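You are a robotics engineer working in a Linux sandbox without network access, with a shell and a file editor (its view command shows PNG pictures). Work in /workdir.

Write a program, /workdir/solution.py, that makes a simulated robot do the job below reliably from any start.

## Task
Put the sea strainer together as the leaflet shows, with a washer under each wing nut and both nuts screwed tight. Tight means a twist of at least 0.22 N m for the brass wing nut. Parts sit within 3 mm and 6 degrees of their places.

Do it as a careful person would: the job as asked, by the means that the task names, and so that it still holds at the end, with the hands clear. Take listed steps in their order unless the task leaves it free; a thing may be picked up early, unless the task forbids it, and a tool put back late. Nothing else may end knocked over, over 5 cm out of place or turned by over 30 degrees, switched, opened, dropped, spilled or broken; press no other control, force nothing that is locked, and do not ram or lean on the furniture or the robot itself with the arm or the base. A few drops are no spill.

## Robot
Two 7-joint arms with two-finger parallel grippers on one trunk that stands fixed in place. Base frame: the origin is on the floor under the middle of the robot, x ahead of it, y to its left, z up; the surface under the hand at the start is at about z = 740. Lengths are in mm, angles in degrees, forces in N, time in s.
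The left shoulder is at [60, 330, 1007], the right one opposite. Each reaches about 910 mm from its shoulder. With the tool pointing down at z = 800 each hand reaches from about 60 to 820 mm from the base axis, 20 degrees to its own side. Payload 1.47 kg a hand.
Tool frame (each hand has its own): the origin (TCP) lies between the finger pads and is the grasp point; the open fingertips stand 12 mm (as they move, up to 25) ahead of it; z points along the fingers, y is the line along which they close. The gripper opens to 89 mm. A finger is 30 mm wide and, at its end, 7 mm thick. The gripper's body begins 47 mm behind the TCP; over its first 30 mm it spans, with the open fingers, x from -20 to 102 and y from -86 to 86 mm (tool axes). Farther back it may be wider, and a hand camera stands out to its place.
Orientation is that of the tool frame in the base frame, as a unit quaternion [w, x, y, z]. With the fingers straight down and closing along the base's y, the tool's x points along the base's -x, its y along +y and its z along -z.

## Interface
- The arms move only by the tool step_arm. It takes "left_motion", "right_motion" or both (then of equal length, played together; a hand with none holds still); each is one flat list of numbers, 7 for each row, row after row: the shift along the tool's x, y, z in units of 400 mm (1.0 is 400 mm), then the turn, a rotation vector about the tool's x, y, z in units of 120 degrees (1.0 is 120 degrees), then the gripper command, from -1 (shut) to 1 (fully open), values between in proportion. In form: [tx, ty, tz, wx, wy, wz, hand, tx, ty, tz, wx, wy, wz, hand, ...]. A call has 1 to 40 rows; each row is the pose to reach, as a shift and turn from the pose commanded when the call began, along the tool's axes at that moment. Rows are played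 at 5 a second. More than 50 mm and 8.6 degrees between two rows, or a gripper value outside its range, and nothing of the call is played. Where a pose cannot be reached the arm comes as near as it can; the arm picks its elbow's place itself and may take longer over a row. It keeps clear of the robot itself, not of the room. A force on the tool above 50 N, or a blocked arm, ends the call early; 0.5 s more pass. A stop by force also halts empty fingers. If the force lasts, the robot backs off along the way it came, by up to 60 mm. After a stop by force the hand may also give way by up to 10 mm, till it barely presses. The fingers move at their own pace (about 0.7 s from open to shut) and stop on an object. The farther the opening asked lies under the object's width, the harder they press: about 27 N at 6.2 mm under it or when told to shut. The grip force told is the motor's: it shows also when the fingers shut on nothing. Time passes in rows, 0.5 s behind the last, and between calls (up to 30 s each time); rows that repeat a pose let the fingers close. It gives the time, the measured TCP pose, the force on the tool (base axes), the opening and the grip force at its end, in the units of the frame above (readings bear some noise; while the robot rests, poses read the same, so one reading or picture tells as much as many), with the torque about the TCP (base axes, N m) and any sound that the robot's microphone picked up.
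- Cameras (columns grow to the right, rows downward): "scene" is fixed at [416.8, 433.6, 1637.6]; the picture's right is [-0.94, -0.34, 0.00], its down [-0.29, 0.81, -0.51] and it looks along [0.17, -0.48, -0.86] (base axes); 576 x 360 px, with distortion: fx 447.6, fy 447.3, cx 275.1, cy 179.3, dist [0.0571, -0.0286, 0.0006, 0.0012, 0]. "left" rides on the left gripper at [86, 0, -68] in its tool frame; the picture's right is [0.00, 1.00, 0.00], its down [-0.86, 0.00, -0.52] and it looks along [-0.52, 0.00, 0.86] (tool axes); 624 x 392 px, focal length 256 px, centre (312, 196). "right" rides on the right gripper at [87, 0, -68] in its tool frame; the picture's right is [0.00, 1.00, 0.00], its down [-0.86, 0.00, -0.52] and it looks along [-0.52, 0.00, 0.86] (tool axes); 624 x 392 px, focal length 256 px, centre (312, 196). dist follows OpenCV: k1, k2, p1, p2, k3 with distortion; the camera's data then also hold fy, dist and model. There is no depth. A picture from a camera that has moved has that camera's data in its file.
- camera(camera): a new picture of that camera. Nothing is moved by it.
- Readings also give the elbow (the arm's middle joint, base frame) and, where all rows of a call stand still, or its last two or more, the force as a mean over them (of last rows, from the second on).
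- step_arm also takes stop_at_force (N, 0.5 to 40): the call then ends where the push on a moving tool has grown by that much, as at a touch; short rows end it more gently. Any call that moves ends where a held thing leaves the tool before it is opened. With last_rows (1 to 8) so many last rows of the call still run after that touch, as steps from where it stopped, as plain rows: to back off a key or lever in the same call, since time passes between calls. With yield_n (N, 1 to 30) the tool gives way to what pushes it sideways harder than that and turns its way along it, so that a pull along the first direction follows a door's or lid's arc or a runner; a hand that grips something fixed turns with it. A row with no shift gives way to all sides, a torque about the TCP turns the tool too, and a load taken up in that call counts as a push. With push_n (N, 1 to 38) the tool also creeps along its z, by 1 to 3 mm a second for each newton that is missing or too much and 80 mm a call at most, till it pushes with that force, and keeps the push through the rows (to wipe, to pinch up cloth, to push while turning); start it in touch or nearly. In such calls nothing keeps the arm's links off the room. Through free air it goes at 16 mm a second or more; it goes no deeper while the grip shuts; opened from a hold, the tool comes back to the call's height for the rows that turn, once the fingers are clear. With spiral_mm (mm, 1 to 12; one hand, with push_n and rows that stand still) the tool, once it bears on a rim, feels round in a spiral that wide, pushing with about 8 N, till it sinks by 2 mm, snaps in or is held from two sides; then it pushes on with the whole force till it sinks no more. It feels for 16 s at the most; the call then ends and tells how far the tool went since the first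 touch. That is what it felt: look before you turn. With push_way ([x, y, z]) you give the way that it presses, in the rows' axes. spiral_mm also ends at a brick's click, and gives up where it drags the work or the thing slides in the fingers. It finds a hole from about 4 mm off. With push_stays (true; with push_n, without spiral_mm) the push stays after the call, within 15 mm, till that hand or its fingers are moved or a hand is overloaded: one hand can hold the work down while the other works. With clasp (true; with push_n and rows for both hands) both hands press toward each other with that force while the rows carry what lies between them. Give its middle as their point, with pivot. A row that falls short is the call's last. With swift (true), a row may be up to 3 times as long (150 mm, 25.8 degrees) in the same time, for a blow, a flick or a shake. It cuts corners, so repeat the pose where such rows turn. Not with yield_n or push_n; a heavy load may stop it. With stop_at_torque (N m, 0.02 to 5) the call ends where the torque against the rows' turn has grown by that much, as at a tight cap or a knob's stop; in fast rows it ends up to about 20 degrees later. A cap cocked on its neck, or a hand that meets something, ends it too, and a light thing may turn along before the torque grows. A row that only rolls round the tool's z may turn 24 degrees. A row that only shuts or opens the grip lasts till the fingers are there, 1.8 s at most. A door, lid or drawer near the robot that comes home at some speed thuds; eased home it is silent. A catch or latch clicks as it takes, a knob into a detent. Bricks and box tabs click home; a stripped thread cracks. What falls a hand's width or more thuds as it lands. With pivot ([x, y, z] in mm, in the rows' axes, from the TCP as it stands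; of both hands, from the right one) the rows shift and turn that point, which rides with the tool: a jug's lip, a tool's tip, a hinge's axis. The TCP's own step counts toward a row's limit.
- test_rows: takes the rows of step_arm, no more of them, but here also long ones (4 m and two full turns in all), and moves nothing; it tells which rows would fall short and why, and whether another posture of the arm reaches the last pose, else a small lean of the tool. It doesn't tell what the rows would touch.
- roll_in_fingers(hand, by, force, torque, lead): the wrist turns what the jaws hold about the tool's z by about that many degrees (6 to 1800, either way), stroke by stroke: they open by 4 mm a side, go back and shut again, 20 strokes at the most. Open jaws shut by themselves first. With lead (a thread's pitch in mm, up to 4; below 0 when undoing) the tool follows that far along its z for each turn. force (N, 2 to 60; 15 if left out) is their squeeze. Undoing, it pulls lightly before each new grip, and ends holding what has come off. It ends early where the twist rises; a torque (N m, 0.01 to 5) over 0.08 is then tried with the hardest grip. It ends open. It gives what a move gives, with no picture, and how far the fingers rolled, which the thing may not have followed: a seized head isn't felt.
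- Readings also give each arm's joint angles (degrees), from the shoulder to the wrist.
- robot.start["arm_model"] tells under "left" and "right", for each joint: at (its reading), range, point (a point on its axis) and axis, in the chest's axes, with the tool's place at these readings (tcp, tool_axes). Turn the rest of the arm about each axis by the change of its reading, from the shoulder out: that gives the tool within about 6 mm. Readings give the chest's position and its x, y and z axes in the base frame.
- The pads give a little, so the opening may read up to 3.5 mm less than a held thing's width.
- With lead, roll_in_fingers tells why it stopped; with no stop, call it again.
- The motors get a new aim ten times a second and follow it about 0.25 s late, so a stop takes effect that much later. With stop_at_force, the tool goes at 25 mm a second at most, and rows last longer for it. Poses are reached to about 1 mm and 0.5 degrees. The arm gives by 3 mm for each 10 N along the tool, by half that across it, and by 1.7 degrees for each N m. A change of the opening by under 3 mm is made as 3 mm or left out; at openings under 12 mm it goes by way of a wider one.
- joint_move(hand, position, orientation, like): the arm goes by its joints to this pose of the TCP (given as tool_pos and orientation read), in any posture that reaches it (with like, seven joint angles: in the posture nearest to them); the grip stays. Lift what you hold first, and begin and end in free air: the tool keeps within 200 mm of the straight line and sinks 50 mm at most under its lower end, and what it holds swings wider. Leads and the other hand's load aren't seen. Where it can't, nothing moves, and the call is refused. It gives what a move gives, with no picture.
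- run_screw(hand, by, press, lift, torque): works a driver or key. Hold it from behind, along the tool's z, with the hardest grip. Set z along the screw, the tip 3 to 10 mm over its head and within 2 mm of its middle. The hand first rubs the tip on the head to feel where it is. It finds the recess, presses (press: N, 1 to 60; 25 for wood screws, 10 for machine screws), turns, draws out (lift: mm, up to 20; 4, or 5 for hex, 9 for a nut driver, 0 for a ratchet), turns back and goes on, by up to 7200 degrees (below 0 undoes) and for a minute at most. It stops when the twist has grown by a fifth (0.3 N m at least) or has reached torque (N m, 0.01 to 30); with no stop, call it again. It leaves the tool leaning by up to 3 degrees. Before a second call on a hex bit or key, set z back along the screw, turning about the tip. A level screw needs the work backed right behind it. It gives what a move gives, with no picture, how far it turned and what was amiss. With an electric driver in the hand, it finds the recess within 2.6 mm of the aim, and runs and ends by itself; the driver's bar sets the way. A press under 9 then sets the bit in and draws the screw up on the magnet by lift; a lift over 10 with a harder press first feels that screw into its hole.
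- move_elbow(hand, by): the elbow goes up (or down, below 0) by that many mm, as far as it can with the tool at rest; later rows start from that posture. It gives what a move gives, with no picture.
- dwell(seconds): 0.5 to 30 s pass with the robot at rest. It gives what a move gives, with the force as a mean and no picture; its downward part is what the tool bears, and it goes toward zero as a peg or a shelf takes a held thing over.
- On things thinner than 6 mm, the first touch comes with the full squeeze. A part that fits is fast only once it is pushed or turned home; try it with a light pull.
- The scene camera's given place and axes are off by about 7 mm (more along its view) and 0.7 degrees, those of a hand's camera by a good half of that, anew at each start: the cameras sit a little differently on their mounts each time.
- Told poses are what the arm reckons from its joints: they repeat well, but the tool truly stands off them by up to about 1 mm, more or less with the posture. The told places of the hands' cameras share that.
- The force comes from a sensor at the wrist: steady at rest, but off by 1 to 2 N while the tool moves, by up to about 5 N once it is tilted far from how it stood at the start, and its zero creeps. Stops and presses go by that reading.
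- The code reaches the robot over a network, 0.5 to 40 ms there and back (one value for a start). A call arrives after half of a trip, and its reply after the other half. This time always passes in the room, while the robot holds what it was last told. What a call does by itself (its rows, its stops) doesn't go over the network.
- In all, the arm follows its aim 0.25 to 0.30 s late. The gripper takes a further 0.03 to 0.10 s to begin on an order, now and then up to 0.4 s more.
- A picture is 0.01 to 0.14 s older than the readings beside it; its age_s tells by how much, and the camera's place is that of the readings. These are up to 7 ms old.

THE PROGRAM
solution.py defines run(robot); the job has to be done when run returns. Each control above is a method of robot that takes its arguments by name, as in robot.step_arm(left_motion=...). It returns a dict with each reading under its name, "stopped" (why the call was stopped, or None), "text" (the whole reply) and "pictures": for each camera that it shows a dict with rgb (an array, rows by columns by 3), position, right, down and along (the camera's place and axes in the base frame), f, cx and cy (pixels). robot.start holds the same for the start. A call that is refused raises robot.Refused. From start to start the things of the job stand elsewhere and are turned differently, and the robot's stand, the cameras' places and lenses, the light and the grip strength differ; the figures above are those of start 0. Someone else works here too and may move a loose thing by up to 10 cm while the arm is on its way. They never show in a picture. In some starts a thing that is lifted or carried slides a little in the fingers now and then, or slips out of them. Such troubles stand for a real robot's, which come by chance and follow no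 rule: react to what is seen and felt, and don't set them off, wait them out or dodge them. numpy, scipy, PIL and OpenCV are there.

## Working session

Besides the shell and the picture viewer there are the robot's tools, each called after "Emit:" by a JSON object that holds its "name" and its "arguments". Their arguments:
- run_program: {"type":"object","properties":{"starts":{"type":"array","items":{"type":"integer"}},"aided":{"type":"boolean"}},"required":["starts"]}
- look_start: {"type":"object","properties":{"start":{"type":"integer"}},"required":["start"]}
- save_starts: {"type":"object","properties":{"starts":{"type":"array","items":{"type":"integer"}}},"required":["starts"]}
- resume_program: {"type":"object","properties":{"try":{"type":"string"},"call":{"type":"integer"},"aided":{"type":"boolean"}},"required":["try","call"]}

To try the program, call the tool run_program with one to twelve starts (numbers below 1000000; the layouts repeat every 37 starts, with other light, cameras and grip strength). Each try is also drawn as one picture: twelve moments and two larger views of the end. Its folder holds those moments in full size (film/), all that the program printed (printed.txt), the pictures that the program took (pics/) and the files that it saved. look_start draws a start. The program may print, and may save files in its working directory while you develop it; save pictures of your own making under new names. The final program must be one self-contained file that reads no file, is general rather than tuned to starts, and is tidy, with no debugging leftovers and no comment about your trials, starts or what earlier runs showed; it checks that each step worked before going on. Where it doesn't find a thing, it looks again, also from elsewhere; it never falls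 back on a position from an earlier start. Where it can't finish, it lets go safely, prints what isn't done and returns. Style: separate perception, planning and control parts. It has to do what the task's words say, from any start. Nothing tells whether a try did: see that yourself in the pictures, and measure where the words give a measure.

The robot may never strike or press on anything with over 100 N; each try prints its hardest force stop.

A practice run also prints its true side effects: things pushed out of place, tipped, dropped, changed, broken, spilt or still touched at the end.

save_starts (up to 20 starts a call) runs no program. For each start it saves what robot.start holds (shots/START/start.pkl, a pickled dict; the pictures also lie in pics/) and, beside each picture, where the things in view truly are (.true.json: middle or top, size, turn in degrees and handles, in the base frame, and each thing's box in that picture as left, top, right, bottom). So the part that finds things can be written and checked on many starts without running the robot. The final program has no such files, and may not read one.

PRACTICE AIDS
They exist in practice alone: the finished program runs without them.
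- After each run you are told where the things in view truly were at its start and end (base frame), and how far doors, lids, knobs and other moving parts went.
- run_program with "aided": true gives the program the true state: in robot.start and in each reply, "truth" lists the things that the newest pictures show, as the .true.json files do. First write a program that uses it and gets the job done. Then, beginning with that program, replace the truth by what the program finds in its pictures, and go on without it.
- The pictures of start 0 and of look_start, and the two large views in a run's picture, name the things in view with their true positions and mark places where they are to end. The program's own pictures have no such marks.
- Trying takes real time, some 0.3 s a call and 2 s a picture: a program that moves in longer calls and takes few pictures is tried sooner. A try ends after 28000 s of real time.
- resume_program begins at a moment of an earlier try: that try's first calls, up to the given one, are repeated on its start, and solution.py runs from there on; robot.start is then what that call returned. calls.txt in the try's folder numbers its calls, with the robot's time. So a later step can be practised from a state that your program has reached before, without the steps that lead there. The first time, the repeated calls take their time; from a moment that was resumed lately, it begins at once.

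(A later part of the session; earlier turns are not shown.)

View /workdir/v/m.png

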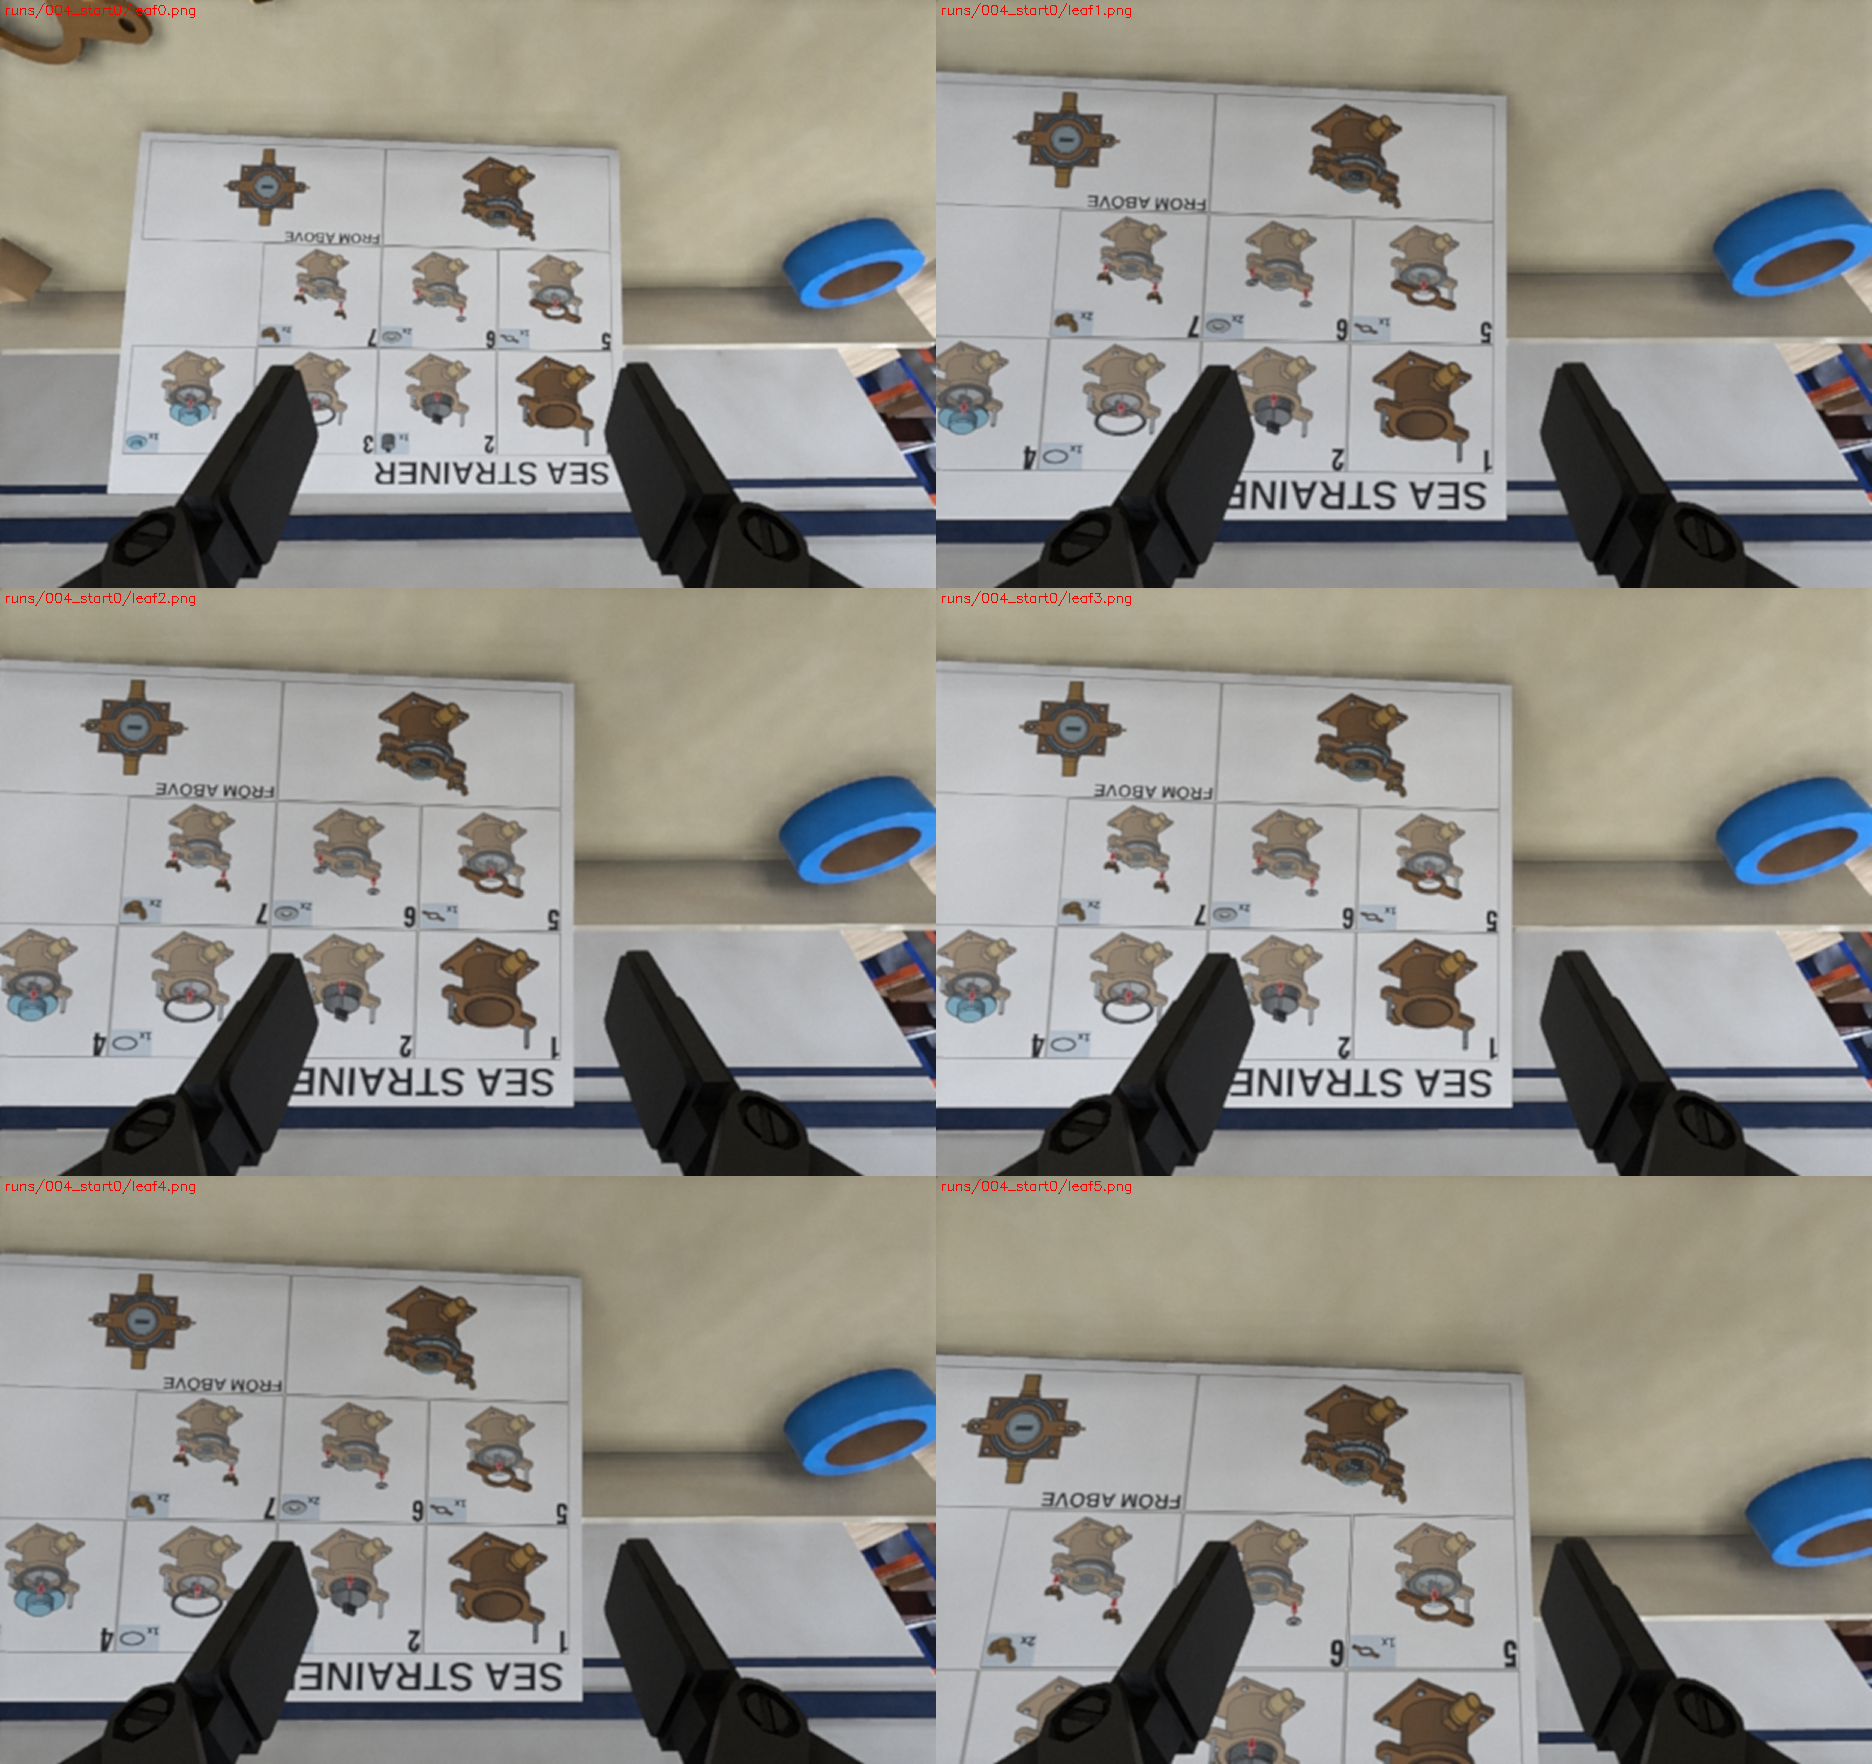

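View /workdir/v/m2.png

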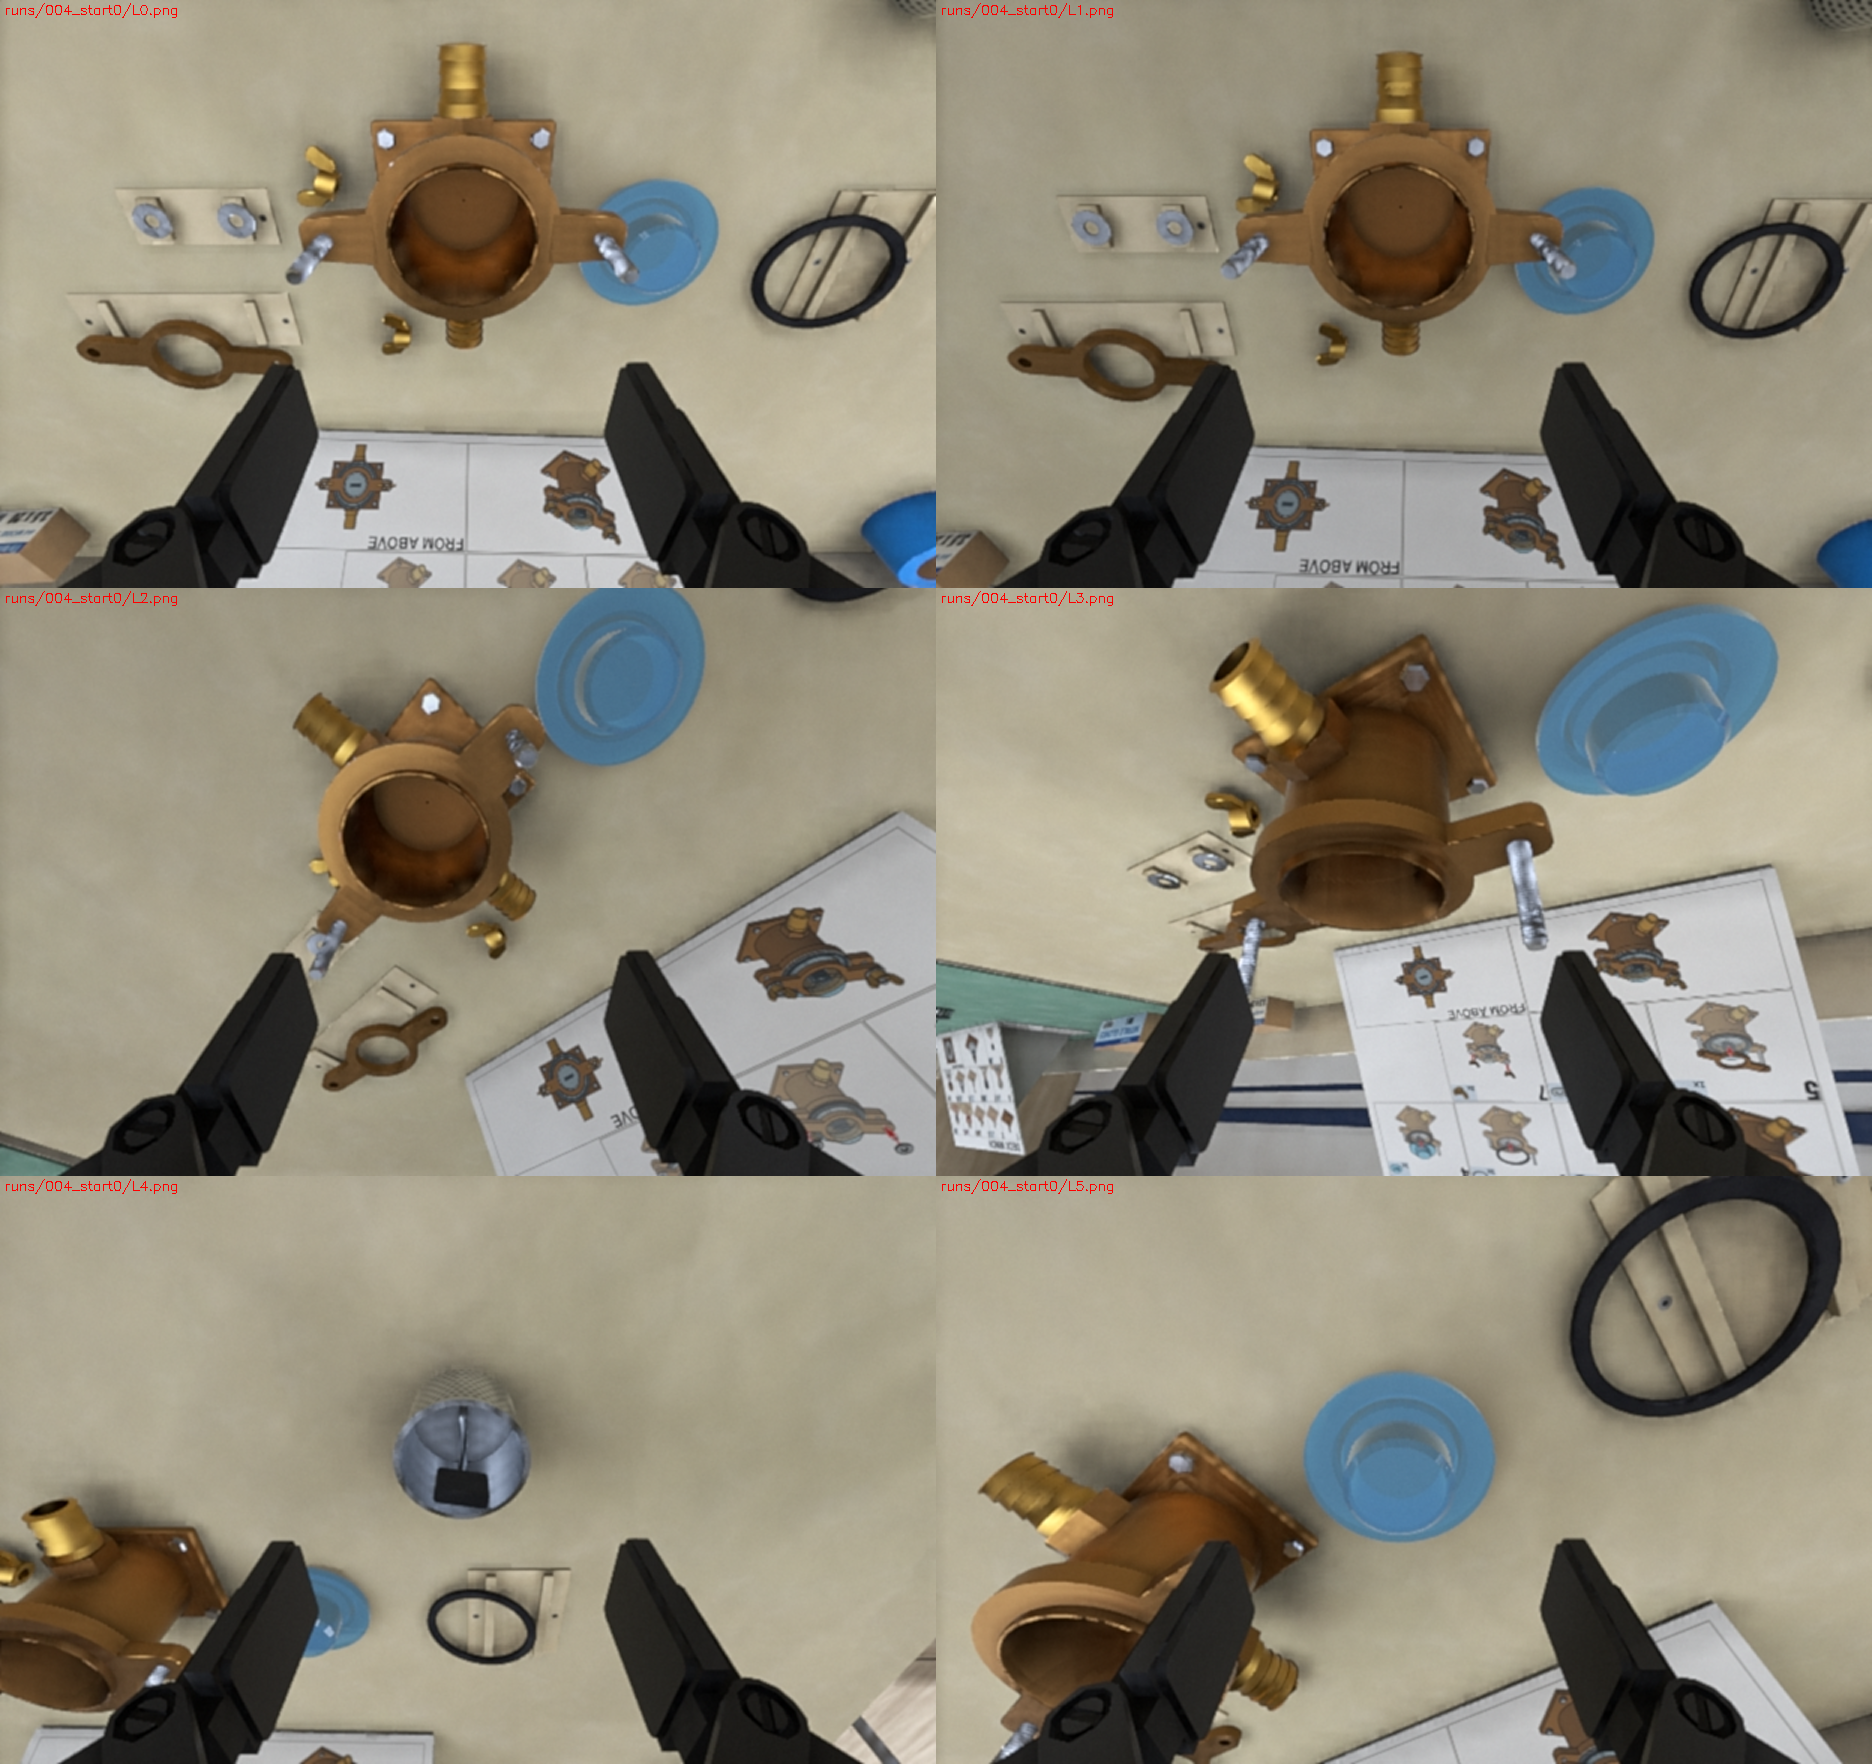

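View /workdir/v/m3.png

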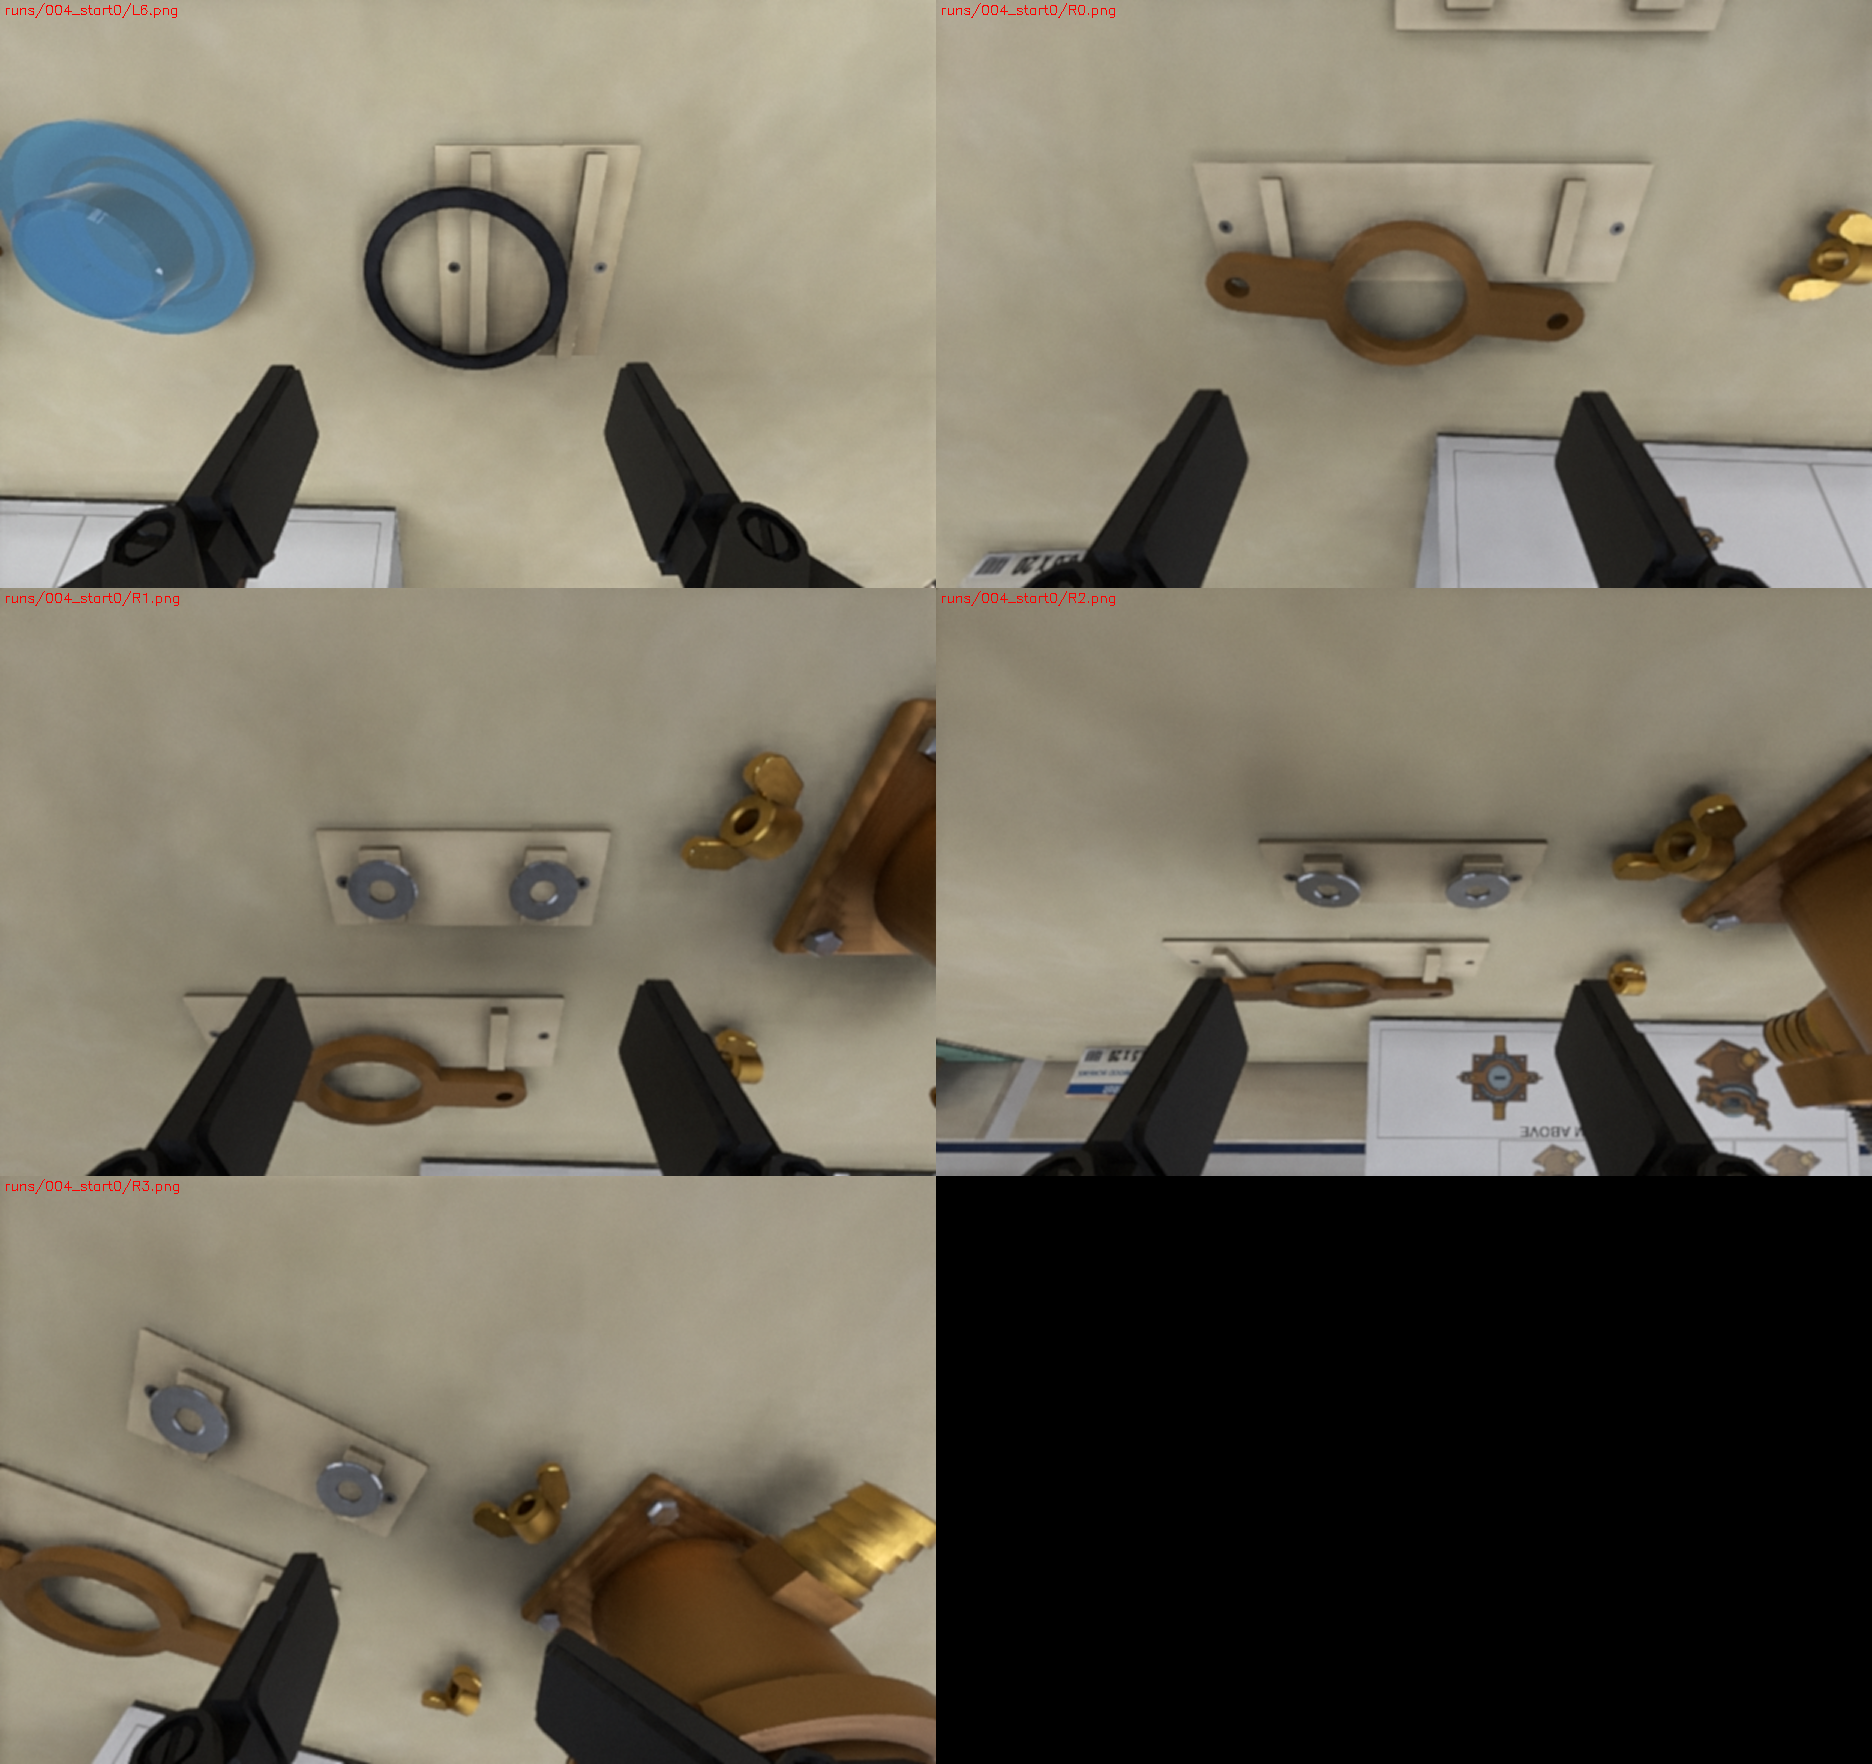

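```bash
cd /workdir; cat > crop.py <<'E'
import sys,cv2,numpy as np
# crop.py out scale file x0 y0 x1 y1 [file ...]
out=sys.argv[1]; sc=float(sys.argv[2]); a=sys.argv[3:]
ims=[]
for i in range(0,len(a),5):
    im=cv2.imread(a[i]); x0,y0,x1,y1=map(int,a[i+1:i+5])
    c=cv2.resize(im[y0:y1,x0:x1],None,fx=sc,fy=sc,interpolation=cv2.INTER_CUBIC)
    for x in range((x0+19)//20*20,x1,20): cv2.putText(c,str(x),(int((x-x0+.5)*sc),12),0,0.4,(0,0,255)); cv2.line(c,(int((x-x0+.5)*sc),0),(int((x-x0+.5)*sc),8),(0,0,255))
    for y in range((y0+19)//20*20,y1,20): cv2.putText(c,str(y),(8,int((y-y0+.5)*sc)),0,0.4,(0,0,255)); cv2.line(c,(0,int((y-y0+.5)*sc)),(8,int((y-y0+.5)*sc)),(0,0,255))
    ims.append(c)
h=max(i.shape[0] for i in ims)
cv2.imwrite(out,np.hstack([np.pad(i,((0,h-i.shape[0]),(0,4),(0,0))) for i in ims]))
E
python3 - <<'E'
import cv2
a=cv2.imread('runs/004_start0/leaf5.png')[110:392,0:400][::-1,::-1]
cv2.imwrite('v/m.png',cv2.resize(a,None,fx=4,fy=4,interpolation=cv2.INTER_CUBIC))
E
python3 crop.py v/m2.png 5 runs/004_start0/L0.png 180 20 440 240; python3 crop.py v/m3.png 5 runs/004_start0/L3.png 160 20 440 260; cat runs/004_start0/calls.txt | head -20
```

```text
1 0.0 s camera
2 1.8 s step_arm
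3 4.4 s step_arm
4 4.5 s camera
5 5.7 s step_arm
6 5.8 s camera
7 6.6 s step_arm
8 6.6 s camera
9 7.7 s step_arm
10 7.7 s camera
11 8.5 s step_arm
12 8.5 s camera
13 9.7 s step_arm
14 9.7 s camera
15 12.3 s step_arm
16 14.5 s step_arm
17 14.6 s camera
18 15.7 s step_arm
19 15.7 s camera
20 17.8 s step_arm
```

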